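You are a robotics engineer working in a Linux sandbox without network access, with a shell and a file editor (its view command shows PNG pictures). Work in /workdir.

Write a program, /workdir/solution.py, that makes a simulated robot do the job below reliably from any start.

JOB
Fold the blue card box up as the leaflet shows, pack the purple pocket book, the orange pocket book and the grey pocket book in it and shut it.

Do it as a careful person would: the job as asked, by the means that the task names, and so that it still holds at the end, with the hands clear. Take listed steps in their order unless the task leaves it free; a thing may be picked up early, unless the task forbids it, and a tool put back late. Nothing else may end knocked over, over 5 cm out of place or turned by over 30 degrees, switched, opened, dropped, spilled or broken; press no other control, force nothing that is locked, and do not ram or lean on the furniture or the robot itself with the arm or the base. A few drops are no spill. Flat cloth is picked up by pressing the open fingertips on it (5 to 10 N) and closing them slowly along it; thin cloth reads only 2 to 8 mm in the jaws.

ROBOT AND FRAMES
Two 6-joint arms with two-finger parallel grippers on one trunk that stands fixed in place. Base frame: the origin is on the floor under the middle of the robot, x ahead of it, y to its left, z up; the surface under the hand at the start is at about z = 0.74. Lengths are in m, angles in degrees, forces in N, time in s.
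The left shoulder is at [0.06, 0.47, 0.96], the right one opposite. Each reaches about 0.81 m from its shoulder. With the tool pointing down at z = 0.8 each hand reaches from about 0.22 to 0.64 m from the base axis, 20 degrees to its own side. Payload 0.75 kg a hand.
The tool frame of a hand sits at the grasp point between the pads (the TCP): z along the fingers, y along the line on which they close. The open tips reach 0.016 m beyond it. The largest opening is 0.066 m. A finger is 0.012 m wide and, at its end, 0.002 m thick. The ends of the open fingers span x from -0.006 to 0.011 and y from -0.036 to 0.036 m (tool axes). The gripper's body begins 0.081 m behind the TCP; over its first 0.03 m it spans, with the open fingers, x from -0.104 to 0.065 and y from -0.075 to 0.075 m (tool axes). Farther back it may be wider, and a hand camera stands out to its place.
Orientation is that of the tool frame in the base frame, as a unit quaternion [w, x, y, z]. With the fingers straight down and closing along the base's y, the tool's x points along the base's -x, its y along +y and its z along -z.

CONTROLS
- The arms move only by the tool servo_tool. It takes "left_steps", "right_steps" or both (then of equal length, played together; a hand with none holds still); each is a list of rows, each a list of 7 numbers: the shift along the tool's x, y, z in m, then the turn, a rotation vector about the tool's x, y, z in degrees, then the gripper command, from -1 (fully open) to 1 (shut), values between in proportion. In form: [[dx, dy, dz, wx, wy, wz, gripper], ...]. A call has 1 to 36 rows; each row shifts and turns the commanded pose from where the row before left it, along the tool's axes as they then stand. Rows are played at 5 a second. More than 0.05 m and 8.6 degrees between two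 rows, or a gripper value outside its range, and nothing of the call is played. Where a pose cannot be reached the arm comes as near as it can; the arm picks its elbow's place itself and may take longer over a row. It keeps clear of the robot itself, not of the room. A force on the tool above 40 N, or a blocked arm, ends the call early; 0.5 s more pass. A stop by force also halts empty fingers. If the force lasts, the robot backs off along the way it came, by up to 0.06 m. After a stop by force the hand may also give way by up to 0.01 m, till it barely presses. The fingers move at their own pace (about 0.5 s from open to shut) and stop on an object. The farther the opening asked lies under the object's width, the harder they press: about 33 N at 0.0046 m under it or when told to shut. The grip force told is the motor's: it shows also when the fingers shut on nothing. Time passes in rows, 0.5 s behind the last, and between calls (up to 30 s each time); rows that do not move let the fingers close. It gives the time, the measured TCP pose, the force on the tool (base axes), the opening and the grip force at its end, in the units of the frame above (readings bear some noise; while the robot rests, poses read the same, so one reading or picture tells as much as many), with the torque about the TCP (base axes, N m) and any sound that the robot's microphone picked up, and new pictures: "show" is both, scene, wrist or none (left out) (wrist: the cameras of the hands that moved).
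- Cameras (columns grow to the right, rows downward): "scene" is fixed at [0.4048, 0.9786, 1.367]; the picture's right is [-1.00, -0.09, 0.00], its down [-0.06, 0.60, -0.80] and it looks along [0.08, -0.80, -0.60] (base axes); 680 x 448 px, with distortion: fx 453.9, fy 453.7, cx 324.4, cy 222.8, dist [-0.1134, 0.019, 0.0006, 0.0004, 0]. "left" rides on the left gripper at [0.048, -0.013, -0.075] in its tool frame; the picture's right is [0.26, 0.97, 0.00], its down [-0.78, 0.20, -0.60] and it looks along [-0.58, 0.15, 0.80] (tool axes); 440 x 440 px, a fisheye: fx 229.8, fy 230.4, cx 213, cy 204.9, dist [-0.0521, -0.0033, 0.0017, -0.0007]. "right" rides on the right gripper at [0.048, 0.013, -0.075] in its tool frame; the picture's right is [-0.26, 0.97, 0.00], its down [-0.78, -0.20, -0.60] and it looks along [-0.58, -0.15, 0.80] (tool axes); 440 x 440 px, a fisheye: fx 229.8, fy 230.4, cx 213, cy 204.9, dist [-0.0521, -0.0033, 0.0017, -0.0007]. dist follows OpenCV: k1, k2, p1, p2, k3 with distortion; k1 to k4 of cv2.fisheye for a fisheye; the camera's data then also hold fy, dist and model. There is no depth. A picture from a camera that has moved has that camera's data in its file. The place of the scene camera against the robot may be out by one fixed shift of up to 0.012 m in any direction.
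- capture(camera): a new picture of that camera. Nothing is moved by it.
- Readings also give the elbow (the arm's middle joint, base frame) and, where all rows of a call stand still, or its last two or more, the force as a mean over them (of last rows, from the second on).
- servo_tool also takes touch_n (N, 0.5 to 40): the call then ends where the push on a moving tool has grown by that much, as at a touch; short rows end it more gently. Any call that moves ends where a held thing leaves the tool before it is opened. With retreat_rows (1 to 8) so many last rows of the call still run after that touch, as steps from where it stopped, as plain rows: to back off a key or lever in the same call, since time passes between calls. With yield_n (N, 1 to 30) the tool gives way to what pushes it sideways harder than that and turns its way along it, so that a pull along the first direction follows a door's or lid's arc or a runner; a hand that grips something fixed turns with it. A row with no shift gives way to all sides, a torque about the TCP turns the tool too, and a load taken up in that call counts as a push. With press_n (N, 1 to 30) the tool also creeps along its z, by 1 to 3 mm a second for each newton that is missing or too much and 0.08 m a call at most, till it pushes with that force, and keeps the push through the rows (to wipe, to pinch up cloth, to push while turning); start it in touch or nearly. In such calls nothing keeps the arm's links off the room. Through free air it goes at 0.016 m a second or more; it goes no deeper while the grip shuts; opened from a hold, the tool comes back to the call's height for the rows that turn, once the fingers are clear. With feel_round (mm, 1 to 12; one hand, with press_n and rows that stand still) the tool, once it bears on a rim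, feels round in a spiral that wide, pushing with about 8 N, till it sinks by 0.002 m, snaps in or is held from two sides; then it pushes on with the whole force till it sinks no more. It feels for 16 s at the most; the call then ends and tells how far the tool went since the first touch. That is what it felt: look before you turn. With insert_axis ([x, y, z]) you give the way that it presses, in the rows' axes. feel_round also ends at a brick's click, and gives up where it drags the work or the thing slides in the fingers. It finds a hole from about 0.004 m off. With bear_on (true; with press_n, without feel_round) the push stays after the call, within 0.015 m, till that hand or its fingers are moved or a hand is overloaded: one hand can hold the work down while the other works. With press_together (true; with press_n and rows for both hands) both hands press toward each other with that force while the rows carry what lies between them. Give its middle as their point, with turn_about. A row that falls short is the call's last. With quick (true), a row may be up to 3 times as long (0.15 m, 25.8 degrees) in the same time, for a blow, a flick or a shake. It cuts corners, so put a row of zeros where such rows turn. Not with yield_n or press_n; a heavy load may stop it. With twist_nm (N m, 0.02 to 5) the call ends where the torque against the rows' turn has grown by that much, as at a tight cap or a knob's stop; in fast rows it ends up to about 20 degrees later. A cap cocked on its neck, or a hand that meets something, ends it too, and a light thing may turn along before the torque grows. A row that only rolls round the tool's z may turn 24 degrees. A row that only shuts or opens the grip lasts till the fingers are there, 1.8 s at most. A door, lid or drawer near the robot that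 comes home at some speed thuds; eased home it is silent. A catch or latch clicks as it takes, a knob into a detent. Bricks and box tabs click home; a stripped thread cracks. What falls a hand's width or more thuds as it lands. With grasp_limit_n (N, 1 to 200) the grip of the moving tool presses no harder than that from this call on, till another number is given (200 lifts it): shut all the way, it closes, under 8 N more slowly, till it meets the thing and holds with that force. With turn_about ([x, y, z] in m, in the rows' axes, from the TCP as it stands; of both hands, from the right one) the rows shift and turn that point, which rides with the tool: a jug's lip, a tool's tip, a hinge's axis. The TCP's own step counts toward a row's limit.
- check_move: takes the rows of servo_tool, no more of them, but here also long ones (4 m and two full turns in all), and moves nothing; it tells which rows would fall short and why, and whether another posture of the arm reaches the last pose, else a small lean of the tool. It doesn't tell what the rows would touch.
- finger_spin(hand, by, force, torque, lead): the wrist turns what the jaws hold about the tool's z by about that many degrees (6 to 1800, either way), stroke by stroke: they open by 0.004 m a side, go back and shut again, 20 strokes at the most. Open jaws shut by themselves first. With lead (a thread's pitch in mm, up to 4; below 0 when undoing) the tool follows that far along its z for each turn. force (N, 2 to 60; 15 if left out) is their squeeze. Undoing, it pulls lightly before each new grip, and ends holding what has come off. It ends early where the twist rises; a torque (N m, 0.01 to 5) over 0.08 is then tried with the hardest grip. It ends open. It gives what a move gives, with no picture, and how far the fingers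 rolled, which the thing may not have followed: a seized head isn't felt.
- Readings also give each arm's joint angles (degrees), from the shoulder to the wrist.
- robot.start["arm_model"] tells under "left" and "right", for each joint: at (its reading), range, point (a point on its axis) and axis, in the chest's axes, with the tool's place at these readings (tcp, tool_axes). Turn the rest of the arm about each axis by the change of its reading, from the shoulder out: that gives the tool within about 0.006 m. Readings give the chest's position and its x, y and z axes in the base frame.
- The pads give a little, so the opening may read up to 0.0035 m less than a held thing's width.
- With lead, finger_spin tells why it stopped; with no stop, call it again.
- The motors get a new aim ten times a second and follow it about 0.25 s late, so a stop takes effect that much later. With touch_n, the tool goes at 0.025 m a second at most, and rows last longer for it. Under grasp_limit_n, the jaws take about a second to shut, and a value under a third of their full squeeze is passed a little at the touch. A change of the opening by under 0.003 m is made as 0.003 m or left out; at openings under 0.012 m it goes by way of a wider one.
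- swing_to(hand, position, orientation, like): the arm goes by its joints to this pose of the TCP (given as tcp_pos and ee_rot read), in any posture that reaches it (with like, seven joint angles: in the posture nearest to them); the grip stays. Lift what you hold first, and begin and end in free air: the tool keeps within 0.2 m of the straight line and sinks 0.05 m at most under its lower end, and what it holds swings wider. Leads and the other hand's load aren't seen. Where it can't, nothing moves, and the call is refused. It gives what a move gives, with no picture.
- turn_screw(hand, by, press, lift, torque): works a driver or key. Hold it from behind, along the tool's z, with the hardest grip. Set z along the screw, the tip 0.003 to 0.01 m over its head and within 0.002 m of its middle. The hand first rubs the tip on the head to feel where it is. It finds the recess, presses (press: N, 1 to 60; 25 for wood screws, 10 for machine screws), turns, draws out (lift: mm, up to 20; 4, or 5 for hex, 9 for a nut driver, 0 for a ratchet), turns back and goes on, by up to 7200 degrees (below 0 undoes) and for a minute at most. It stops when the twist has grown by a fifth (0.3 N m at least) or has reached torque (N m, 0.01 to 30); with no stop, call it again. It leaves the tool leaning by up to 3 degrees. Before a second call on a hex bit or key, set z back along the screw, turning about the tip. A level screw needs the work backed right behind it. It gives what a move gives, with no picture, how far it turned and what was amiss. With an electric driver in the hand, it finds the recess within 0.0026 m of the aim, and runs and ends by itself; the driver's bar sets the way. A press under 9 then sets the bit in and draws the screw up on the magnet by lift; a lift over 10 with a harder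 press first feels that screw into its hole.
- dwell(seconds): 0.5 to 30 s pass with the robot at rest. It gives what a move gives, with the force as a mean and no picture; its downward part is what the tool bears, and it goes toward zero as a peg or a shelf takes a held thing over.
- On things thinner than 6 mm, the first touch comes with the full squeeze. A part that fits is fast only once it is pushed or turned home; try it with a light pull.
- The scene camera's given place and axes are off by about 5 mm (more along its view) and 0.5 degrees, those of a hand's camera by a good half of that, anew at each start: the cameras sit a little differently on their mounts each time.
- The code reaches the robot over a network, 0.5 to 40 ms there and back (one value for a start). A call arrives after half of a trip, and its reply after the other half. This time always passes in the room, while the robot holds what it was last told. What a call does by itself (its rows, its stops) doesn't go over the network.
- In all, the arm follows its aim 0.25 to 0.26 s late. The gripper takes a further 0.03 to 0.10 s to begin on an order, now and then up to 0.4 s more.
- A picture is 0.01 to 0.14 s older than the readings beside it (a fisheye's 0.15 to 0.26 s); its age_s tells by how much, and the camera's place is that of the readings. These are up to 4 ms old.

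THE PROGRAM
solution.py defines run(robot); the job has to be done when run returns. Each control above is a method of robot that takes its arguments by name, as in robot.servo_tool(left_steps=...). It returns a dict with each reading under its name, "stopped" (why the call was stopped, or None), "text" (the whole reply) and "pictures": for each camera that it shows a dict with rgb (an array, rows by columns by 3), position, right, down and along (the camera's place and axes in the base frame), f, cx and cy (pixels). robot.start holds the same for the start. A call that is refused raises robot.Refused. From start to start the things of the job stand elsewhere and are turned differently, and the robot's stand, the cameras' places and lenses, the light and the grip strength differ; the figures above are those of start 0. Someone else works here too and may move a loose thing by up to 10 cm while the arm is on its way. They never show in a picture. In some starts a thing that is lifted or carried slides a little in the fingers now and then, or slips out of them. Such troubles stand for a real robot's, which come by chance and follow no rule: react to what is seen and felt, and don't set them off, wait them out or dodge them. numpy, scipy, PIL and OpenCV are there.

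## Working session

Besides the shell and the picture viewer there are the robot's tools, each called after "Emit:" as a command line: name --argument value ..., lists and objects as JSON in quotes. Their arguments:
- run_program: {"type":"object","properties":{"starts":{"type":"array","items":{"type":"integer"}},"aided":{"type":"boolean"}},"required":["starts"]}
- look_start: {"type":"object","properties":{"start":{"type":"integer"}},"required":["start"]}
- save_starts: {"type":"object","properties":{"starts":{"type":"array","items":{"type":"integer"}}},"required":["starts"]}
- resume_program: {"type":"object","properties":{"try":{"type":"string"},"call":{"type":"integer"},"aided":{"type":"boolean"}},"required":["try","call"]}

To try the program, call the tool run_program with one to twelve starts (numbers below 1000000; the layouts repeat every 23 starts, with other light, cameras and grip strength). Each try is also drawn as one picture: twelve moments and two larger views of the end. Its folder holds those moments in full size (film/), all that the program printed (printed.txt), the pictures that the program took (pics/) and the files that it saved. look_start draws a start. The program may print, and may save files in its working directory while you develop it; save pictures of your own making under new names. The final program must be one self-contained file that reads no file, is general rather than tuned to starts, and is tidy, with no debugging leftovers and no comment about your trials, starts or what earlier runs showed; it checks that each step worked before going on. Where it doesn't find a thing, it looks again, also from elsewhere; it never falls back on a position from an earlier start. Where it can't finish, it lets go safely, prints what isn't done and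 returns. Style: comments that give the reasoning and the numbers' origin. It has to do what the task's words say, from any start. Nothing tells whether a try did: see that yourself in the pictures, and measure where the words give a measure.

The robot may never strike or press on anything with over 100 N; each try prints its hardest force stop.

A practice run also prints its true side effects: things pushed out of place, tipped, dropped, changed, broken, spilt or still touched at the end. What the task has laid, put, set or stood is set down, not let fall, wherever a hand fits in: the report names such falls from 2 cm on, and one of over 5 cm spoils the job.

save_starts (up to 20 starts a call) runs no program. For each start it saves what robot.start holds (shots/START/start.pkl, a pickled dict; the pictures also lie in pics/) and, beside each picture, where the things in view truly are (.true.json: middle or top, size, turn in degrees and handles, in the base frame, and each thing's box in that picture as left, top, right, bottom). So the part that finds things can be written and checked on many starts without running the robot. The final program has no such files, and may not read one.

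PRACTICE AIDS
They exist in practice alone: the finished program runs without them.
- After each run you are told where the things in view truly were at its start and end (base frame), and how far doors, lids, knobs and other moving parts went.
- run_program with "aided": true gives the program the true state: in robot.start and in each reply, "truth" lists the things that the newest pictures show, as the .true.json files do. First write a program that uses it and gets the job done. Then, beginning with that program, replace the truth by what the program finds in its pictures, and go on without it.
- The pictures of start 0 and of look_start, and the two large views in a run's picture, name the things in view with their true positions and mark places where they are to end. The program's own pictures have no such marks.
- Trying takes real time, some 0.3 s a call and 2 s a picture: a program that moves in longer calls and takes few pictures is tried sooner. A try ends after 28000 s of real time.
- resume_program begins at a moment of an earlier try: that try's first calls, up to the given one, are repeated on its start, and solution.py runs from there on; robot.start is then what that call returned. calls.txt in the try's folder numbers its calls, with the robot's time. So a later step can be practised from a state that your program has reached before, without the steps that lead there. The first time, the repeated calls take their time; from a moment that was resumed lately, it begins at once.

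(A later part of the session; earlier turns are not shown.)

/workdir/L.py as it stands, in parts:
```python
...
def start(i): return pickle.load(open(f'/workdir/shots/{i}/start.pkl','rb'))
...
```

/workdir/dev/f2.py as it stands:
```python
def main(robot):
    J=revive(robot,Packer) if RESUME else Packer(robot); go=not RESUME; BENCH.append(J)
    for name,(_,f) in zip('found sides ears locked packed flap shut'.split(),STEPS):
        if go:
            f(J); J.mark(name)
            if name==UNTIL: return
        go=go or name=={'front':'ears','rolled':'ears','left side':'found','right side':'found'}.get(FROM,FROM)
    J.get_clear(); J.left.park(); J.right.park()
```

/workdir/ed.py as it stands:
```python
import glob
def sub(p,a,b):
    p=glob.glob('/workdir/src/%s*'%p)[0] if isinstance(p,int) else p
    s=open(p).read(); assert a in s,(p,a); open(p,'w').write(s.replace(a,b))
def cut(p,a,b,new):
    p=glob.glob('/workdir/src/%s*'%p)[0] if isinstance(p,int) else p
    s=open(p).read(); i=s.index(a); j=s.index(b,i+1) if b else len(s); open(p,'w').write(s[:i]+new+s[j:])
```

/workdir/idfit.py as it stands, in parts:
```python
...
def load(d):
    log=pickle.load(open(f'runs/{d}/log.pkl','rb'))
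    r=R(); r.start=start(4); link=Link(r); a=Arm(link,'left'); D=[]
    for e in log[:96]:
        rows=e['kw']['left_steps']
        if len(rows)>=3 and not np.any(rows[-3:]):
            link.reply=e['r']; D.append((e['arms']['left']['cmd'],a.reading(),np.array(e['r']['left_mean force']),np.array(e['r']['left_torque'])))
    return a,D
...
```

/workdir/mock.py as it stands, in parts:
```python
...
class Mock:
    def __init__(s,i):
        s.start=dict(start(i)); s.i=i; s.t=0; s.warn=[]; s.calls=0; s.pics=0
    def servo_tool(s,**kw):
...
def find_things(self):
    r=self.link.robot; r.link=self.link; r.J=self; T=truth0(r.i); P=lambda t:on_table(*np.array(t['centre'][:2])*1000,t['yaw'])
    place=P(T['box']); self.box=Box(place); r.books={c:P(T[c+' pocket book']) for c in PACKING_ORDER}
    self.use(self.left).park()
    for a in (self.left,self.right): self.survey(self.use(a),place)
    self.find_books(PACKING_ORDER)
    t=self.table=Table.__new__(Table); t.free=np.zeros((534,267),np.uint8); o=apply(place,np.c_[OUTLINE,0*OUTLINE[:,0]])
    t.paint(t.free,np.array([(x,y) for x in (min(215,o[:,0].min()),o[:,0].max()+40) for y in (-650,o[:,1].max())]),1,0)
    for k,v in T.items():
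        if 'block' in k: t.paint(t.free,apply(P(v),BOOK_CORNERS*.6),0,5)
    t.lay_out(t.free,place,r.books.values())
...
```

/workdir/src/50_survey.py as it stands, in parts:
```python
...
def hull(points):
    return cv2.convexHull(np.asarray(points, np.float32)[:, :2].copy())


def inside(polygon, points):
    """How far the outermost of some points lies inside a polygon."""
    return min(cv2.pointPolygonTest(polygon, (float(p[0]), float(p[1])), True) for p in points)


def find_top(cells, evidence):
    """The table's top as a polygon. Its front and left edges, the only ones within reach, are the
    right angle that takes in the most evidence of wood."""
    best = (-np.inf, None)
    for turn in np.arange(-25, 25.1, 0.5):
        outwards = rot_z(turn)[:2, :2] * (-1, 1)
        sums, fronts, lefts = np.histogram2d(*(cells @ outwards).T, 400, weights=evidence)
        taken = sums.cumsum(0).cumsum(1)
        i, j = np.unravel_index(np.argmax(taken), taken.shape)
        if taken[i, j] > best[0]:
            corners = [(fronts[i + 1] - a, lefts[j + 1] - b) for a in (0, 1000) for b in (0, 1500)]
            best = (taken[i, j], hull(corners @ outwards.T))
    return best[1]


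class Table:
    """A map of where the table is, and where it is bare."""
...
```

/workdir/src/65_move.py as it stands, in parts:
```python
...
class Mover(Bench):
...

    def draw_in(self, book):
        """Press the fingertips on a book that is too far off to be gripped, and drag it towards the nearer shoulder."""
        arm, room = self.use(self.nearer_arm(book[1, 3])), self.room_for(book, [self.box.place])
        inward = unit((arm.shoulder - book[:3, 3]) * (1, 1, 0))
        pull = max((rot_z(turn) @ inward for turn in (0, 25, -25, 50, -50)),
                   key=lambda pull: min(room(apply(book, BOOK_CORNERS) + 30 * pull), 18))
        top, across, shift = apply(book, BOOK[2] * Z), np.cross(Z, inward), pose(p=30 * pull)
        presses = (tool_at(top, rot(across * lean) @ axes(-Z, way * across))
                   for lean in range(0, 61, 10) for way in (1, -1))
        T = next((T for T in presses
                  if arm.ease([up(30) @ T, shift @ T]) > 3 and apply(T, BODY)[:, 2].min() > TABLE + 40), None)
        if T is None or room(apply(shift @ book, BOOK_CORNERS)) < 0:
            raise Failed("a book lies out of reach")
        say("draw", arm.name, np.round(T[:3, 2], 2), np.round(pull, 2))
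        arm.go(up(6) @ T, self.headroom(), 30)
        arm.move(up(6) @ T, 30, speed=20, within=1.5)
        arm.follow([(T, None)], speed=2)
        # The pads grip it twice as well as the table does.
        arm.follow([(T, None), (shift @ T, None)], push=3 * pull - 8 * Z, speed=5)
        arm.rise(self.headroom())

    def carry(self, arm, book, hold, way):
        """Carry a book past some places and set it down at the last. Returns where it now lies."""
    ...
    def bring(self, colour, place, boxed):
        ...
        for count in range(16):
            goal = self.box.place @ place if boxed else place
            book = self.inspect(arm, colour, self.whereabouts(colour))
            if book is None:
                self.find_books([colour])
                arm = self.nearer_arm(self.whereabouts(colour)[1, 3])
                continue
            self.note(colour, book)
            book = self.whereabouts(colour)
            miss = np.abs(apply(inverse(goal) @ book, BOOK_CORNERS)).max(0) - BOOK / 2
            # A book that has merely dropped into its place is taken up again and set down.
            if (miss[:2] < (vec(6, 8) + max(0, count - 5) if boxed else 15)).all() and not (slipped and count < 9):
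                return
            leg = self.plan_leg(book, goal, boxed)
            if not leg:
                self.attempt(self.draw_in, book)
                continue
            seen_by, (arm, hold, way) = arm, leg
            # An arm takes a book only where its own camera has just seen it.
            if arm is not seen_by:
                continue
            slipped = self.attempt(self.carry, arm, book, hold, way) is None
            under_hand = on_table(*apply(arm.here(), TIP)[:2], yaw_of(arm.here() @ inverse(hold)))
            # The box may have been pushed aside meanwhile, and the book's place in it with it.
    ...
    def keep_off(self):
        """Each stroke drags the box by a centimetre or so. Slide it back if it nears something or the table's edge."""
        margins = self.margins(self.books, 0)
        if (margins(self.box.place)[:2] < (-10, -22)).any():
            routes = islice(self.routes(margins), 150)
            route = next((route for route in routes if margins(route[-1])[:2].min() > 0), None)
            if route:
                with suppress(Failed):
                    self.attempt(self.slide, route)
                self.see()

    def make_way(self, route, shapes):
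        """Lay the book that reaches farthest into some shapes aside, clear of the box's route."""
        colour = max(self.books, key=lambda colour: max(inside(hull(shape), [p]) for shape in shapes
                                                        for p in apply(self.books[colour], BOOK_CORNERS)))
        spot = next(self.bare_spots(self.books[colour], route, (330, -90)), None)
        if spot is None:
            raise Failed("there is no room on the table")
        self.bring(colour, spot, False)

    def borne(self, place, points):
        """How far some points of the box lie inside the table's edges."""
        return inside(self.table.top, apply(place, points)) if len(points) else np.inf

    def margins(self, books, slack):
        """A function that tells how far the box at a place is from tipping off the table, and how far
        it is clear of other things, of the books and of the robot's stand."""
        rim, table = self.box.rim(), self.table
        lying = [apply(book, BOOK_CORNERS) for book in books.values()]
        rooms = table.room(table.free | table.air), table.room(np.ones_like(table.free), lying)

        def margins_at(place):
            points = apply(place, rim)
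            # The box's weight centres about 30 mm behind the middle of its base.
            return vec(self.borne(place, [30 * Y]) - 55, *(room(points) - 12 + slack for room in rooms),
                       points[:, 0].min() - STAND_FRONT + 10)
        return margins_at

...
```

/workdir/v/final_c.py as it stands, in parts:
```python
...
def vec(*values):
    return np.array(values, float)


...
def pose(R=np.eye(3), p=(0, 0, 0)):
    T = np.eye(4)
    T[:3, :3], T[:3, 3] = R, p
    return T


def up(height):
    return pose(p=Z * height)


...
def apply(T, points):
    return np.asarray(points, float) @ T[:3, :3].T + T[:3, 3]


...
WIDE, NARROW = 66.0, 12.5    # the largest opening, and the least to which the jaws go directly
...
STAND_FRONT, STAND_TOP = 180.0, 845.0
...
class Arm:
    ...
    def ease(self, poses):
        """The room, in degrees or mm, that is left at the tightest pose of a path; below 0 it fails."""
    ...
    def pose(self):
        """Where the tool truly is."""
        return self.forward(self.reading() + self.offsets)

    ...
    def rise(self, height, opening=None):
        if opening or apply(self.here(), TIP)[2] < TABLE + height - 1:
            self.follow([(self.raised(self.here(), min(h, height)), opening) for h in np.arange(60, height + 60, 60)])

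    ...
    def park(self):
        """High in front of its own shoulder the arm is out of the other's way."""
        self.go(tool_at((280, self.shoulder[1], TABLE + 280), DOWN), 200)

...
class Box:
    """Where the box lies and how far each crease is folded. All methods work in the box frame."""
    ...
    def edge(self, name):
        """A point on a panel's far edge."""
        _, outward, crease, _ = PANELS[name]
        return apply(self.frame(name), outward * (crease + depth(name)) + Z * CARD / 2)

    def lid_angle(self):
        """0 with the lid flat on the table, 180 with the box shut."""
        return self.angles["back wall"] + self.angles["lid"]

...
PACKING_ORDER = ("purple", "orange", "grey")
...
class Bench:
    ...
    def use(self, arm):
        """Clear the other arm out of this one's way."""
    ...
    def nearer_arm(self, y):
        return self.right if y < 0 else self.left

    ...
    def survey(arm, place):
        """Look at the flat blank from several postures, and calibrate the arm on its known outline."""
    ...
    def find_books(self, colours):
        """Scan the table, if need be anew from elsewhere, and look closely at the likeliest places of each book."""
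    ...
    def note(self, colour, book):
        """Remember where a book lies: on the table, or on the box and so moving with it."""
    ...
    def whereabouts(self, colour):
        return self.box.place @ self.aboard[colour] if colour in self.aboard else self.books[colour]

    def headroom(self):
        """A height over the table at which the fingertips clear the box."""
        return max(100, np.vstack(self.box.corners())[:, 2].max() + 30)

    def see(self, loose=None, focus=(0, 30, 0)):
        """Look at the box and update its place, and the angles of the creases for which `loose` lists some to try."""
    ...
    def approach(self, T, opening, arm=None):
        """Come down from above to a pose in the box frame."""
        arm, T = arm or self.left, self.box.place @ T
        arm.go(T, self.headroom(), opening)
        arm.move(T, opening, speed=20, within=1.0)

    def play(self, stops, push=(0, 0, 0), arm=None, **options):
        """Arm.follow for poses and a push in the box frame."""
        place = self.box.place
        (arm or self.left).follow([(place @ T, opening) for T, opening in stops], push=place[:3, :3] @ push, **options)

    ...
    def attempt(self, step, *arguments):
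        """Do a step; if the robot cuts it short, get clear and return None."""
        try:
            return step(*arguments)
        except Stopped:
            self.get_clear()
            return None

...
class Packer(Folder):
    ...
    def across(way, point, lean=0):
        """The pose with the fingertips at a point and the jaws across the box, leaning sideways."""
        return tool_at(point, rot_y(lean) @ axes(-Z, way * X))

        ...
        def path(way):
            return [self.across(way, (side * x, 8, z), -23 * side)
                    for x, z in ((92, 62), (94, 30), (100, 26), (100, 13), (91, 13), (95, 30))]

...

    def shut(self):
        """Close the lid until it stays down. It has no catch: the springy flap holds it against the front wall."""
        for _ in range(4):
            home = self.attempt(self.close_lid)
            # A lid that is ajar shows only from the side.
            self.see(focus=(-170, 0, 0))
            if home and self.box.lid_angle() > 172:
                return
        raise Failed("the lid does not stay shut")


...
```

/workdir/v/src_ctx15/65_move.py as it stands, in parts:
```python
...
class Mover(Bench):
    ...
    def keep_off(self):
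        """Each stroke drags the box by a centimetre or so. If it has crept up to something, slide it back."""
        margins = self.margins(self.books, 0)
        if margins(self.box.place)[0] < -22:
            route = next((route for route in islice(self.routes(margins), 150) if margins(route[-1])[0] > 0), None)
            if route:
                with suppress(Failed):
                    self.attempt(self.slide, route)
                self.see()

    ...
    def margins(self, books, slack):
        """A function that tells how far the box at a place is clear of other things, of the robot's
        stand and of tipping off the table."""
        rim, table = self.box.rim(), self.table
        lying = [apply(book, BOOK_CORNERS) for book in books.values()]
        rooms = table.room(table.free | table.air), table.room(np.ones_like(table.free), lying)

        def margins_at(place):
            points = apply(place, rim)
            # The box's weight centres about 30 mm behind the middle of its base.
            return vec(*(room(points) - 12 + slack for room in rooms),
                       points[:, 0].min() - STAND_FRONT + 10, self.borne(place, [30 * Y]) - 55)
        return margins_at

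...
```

View /workdir/v/a.png

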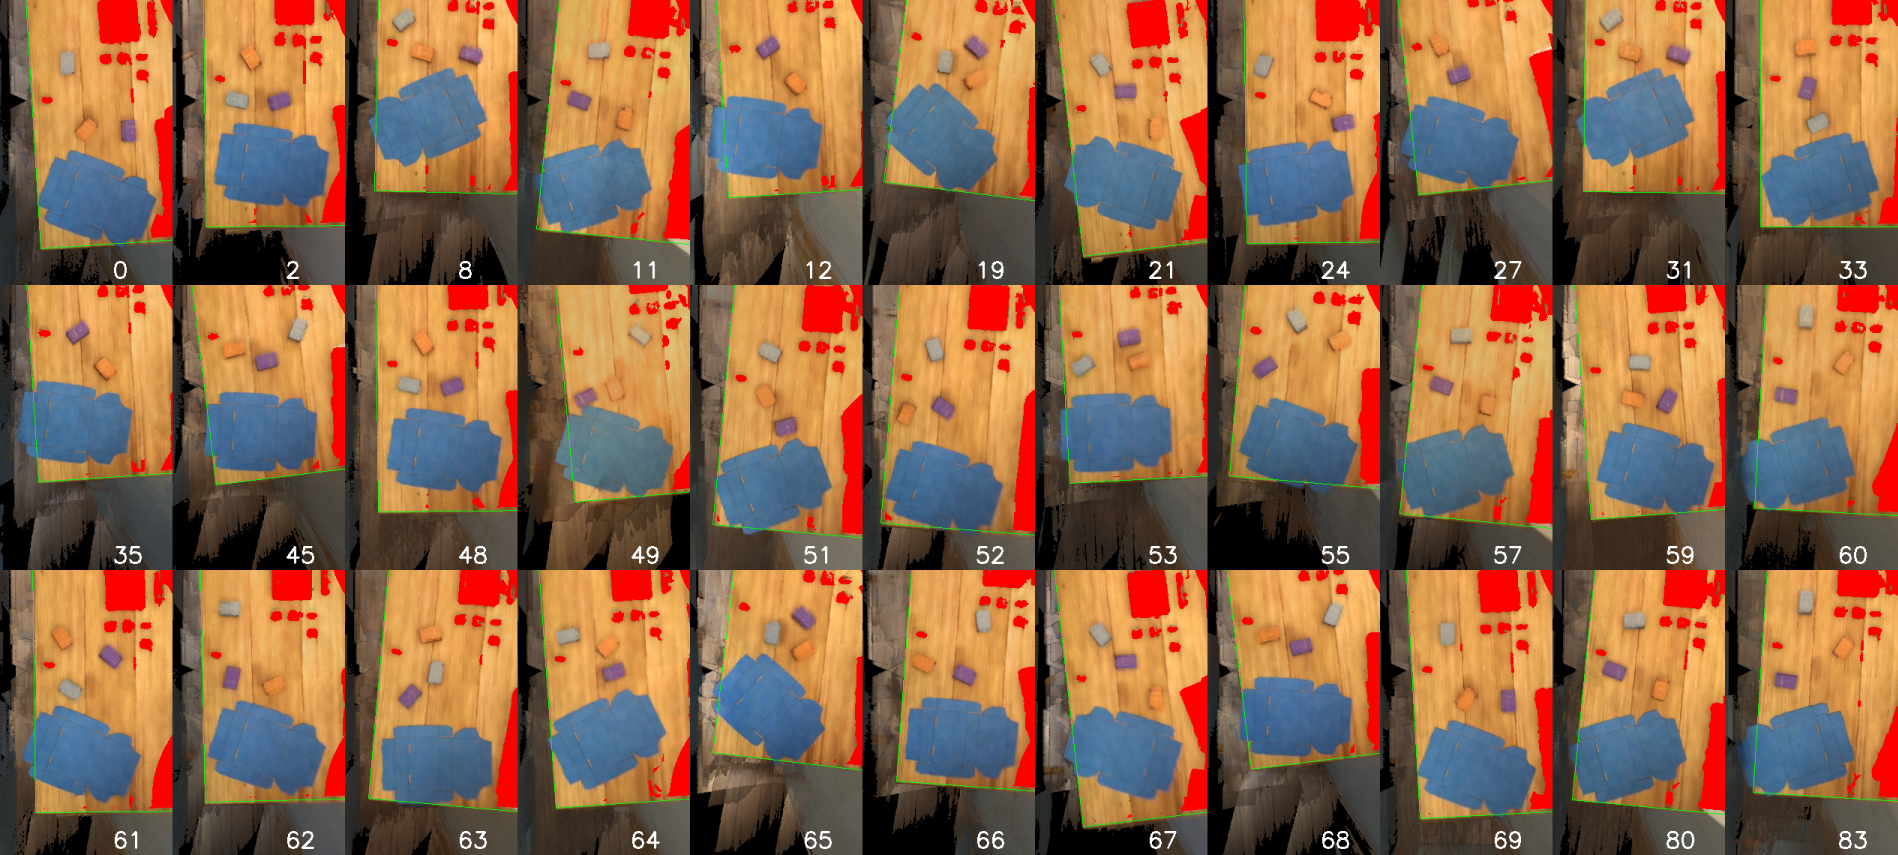

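```bash
cd /workdir && cat > w10.py <<'E'
from L import *
TB=pickle.load(open('v/tables.pkl','rb')); out={}
for i in TB:
    cs,place,books=pickle.load(open('v/tab_%d.pkl'%i,'rb')); out[i]=(TB[i],place,books)
pickle.dump(out,open('v/tables2.pkl','wb'))
E
python3 w10.py; cp mock.py v/mock_old.py; cat > e4.py <<'E'
from ed import *
cut('mock.py','    r=self.link.robot; r.link=self.link; r.J=self;','STEPS=(','''    r=self.link.robot; r.link=self.link; r.J=self; table,place,books=pickle.load(open('v/tables2.pkl','rb'))[r.i]
    self.box=Box(place); r.books=dict(books)
    self.use(self.left).park()
    for a in (self.left,self.right): self.survey(self.use(a),place)
    self.find_books(PACKING_ORDER)
    t=self.table=Table.__new__(Table); t.__dict__.update(table)
''')
sub('mock.py','dict(start(i))','dict(start(i%23))')
E
PYTHONPATH=. python3 e4.py; cat > mk_all.sh <<'E'
(timeout 560 python3 mock.py dev/f2.py 0 2 8 11 12 19 21 24 27 31 33 35 45 48 49 51 > v/m1.txt 2>&1 & timeout 560 python3 mock.py dev/f2.py 52 53 55 57 59 60 61 62 63 64 65 66 67 68 69 80 83 > v/m2.txt 2>&1; wait); cat v/m1.txt v/m2.txt | sed -E 's/(lef|rig|ove) //g' > v/mock.txt
E
sh mk_all.sh; cut -c1-260 v/mock.txt
```

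```text
0 1335s c11 ear cal cal >405,192,-99 loc >416,235,-122 cal cal cal cal cal pac >356,295,-122 >402,343,-167 fla >346,238,-77 shu 
2 1275s c5 >429,255,-82 ear >398,199,-97 cal loc >403,248,-112 cal cal car cal cal pac >343,293,-112 >324,255,-82 fla >341,215,-74 shu 
8 1500s c8 >459,67,67 >449,50,52 >466,96,89 >463,115,104 >459,112,67 car >414,56,149 >377,82,179 ear >362,127,179 >382,81,-113 loc >347,173,-128 car cal car cal car cal >337,156,-113 pac >308,210,-136 >256,143,-91 fla >300,22,-53 shu 
11 1364s c9 >381,350,-106 >395,376,-129 >402,394,-151 ear cal car >379,205,-99 cal loc >379,250,-99 cal car cal car cal pac >334,280,-99 fla >350,221,-76 shu 
12 1318s c5 >363,146,-81 ear >394,111,-51 >377,156,-89 loc >383,230,-111 car cal car cal car cal pac >308,245,-111 >303,206,-81 fla >335,197,-74 shu 
19 1337s c6 >361,162,-86 ear >436,162,-86 >422,181,-101 loc >439,231,-131 car cal car cal car cal pac >334,261,-131 >376,316,-169 fla >334,188,-71 shu 
21 1330s c9 >445,356,122 ear cal >386,327,-110 >383,213,-103 loc >383,258,-103 cal cal cal car cal pac >338,288,-103 >340,249,-73 fla shu 
24 1324s c8 >427,360,-121 >416,322,-91 ear >433,303,-76 cal >371,202,-91 loc >371,247,-91 cal car cal cal cal pac >326,262,-91 fla >343,228,-76 shu 
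27 1294s c6 ear >396,132,-51 >379,162,-89 loc >394,208,-126 cal cal car cal car cal pac >349,283,-126 >373,326,-164 fla >337,203,-74 shu 
31 1478s c8 >460,67,67 >450,50,52 >466,95,89 >463,115,104 >455,103,59 car >414,56,149 >377,81,179 ear >362,126,179 >382,81,-113 loc >347,173,-128 car cal car cal car cal >337,156,-113 pac >281,210,-121 >256,142,-91 fla >301,22,-53 shu 
33 1353s c9 >513,315,80 >502,288,58 ear >480,333,20 cal >379,181,-92 loc >390,218,-122 cal car cal cal cal pac >315,248,-122 >306,192,-77 fla >338,182,-70 shu 
35 1304s c5 >363,146,-82 ear >393,110,-52 >377,156,-89 loc >382,229,-112 car cal car cal car cal pac >292,229,-112 >287,216,-89 fla >338,172,-67 shu 
45 1328s c6 >355,184,-86 ear >430,169,-86 >416,189,-101 loc >433,224,-131 car cal cal cal car cal pac >343,269,-131 >375,335,-161 fla >341,219,-79 shu 
48 1244s c5 ear >398,199,-97 loc >403,248,-112 cal cal car cal cal pac >343,293,-112 >324,255,-82 fla >341,215,-74 shu 
49 1228s c5 ear >374,223,-96 cal loc >374,253,-96 cal cal car cal pac >344,283,-96 >347,269,-74 fla shu 
51 1365s c7 >400,422,-116 >433,460,-139 ear cal car >379,223,-101 cal loc >379,253,-101 car cal cal car cal pac >334,283,-101 fla >349,224,-79 shu 
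52 1311s c9 >386,380,-58 ear >392,372,-51 cal >437,181,-103 loc >434,238,-126 cal cal car cal pac >359,298,-126 >398,356,-163 fla >346,227,-81 shu 
53 1259s c5 ear >429,188,-92 loc >432,233,-130 car cal car cal cal pac >381,225,-122 >336,270,-122 >310,238,-85 fla >341,214,-77 shu 
55 1263s c5 ear >410,191,-99 loc >416,255,-114 cal car cal car cal pac >341,285,-114 >339,228,-69 fla shu 
57 1363s c8 >381,350,-106 >395,376,-129 >417,394,-151 ear cal car >379,205,-99 cal loc >379,250,-99 cal car cal car cal pac >334,280,-99 fla >350,221,-76 shu 
59 1275s c7 ear cal >385,217,-97 cal loc >385,262,-97 cal cal car cal pac >340,292,-97 fla >342,218,-75 shu 
60 1047s c6 >432,278,52 ear >425,259,29 >379,237,-68 >374,216,-98 cal loc >374,246,-98 cal dra dra dra dra dra dra dra dra dra dra dra dra dra dra dra dra r:thing@pack/bring/draw_in/mr:thing@pack/bring/draw_in FAILED the orange book does not get to its place p
61 1277s c5 ear >387,302,-53 >373,238,-98 cal loc >373,268,-98 car cal cal cal cal pac >343,298,-98 fla >344,224,-75 shu 
62 1241s c7 ear cal >412,200,-102 loc >415,269,-110 cal cal car cal pac >340,284,-110 >339,236,-72 fla shu 
63 1307s c9 >425,336,-61 ear car >386,203,-98 loc >386,263,-98 car cal car cal cal pac >341,293,-98 fla >342,219,-76 shu 
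64 1259s c5 >424,307,-132 >406,273,-102 ear >424,252,-109 >391,213,-102 loc >391,258,-102 cal cal cal cal cal pac >316,258,-102 fla >334,189,-72 shu 
65 1347s c6 >361,162,-86 ear >436,162,-86 >422,181,-101 loc >439,231,-131 car cal car cal car cal pac >334,261,-131 >376,315,-169 fla >335,188,-71 shu 
66 1256s c5 >419,249,-70 ear >370,218,-92 loc >370,263,-92 cal cal cal car cal pac >325,278,-92 fla >341,229,-77 shu 
67 1313s c9 >460,355,122 ear cal >386,327,-110 >383,212,-103 loc >383,257,-103 cal cal cal car cal pac >338,287,-103 >340,248,-73 fla shu 
68 1329s c6 >354,184,-86 ear >429,169,-86 >416,188,-101 loc >433,223,-131 car cal cal cal car cal pac >343,268,-131 >375,335,-161 fla >341,219,-79 shu 
69 1329s c11 ear cal cal >390,207,-99 loc >390,267,-99 cal cal cal cal cal pac >345,297,-99 >349,258,-69 fla >349,183,-69 shu 
80 1363s c8 >382,351,-106 >395,377,-129 >402,396,-151 ear cal car >379,206,-99 cal loc >379,251,-99 cal car cal car cal pac >334,281,-99 fla >351,222,-76 shu 
83 1340s c8 >432,278,51 ear >424,259,29 car >334,77,-46 loc >334,182,-46 car cal car cal car cal pac fla >322,153,-61 shu 
```

```bash
cd /workdir && cat > e5.py <<'E'
from ed import *
cut(65,'    def borne(','    def margins(','''    def borne(self, place, pressed=()):
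        """How far the box at a place is from tipping off the table, also when it is pressed at some points."""
        # The open box's weight centres about 30 mm behind the middle of its base. Shutting the lid
        # shifts it by as much, and any one move may drag the box by up to 20 mm more.
        spots = [(30 * Y, 50)] + [(point, 0) for point in pressed]
        return min(inside(self.table.top, apply(place, point)) - margin for point, margin in spots)

''')
cut(50,'def inside(','def find_top','''def inside(polygon, point):
    """How far a point lies inside a polygon."""
    return cv2.pointPolygonTest(polygon, (float(point[0]), float(point[1])), True)


''')
sub(65,'inside(hull(shape), [p])','inside(hull(shape), p)')
sub(65,'''            # The box's weight centres about 30 mm behind the middle of its base.
            return vec(self.borne(place, [30 * Y]) - 55, *(room(points) - 12 + slack for room in rooms),
                       points[:, 0].min() - STAND_FRONT + 10)''','''            return vec(*(room(points) - 12 + slack for room in rooms),
                       points[:, 0].min() - STAND_FRONT + 10, self.borne(place) - 5)''')
sub(65,'''is from tipping off the table, and how far
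        it is clear of other things, of the books and of the robot's stand."""''','''is clear of other things, of the robot's
        stand and of tipping off the table."""''')
sub(65,'''        """Each stroke drags the box by a centimetre or so. Slide it back if it nears something or the table's edge."""
        margins = self.margins(self.books, 0)
        if (margins(self.box.place)[:2] < (-10, -22)).any():
            routes = islice(self.routes(margins), 150)
            route = next((route for route in routes if margins(route[-1])[:2].min() > 0), None)
''','''        """Each stroke drags the box by a centimetre or so. If it has crept up to something, slide it back."""
        margins = self.margins(self.books, 0)
        if margins(self.box.place)[0] < -22:
            route = next((route for route in islice(self.routes(margins), 150) if margins(route[-1])[0] > 0), None)
''')
sub(65,'''    def draw_in(self, book):''','''    def draw_in(self, colour):''')
sub(65,'''        arm, room = self.use(self.nearer_arm(book[1, 3]))''','''        book = self.whereabouts(colour)
        arm, room = self.use(self.nearer_arm(book[1, 3]))''')
sub(65,'''push=3 * pull - 8 * Z, speed=5)
        arm.rise(self.headroom())
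''','''push=3 * pull - 8 * Z, speed=5)
        arm.rise(self.headroom())
        self.note(colour, shift @ book)
''')
sub(65,'self.attempt(self.draw_in, book)','self.attempt(self.draw_in, colour)')
sub(75,'''    def shut(self):''','''    def push_back(self):
        """Both arms reach the box only near the table's front edge. If it hangs over that, push it back."""
        arm, place = self.use(self.left), self.box.place
        overhang = -min(inside(self.table.top, apply(place, (x, -64, 0))) for x in (-106, 106))
        # The fingers' sides meet the front wall when their tips are 78 mm from the box's middle.
        paths = [[self.across(way, (0, y, 25)) for y in (-92, overhang - 73, overhang - 85)] for way in (1, -1)]
        paths = [path for path in paths if arm.ease(place @ T for T in (up(80) @ path[0], *path)) > 0]
        if overhang > 10 and paths:
            self.approach(paths[0][0], WIDE)
            self.play([(T, None) for T in paths[0]], speed=4)
            arm.rise(self.headroom())
            self.box.place = place @ pose(p=(overhang + 5) * Y)
            say("pushed", round(overhang))

    def is_shut(self):
        """A lid that is ajar shows only from the side."""
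        self.see(focus=(-170, 0, 0))
        return self.box.lid_angle() > 172

    def shut(self):''')
sub(75,'''            # A lid that is ajar shows only from the side.
            self.see(focus=(-170, 0, 0))
            if home and self.box.lid_angle() > 172:
                return
''','''            if self.is_shut() and home:
                self.attempt(self.push_back)
                if self.is_shut():
                    return
''')
E
PYTHONPATH=. python3 e5.py; grep -n "inside(" src/*.py | cut -c1-140; python3 mock.py dev/f2.py 49 60 | sed -E 's/(lef|rig|ove) //g' | cut -c1-300;  sed -i 's/(30 \* Y, 50)/(30 * Y, 62)/' src/65_move.py;  python3 mock.py dev/f2.py 49 | sed -E 's/(lef|rig|ove) //g' | cut -c1-300; sed -i 's/(30 \* Y, 62)/(30 * Y, 50)/' src/65_move.py
```

```text
src/50_survey.py:124:def inside(polygon, point):
src/65_move.py:244:        colour = max(self.books, key=lambda colour: max(inside(hull(shape), p) for shape in shapes
src/65_move.py:256:        return min(inside(self.table.top, apply(place, point)) - margin for point, margin in spots)
src/75_pack.py:175:        overhang = -min(inside(self.table.top, apply(place, (x, -64, 0))) for x in (-106, 106))
49 1253s c5 ear >374,223,-96 cal loc >374,253,-96 cal cal car cal pac >344,283,-96 >347,269,-74 fla pus shu 
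60 1329s c6 >432,278,52 ear >425,259,29 >379,237,-68 >374,216,-98 cal loc >374,246,-98 cal dra car cal car cal pac >329,276,-98 fla >346,216,-76 shu r:thing@pack/bring/draw_in/mr:thing@pack/bring/draw_in 
49 1267s c5 ear >374,223,-96 cal loc >374,253,-96 cal cal car cal pac >359,298,-96 >365,274,-66 fla >362,209,-74 pus shu 
```

```bash
cd /workdir && sed -i 's/(30 \* Y, 50)/(30 * Y, 55)/; s/drag the box by up to 20 mm more/drag the box by up to 25 mm more/' src/65_move.py && sh mk_all.sh; grep -c . v/mock.txt; grep "FAILED\|Error" v/mock.txt | cut -c1-250; grep -c pus v/mock.txt; grep -o "^[0-9]* \| [lr]:[a-z]*@[a-z_/]*" v/mock.txt | tr -d '\n'; python3 mk.py dev/f2.py
```

```text
33
4
0 2 8 11 12 19 21 24 27 31 33 35 45 48 49 51 52 53 55 57 59 60  r:thing@pack/bring/draw_in/mr61 62 63 64 65 66 67 68 69 80 83 
```

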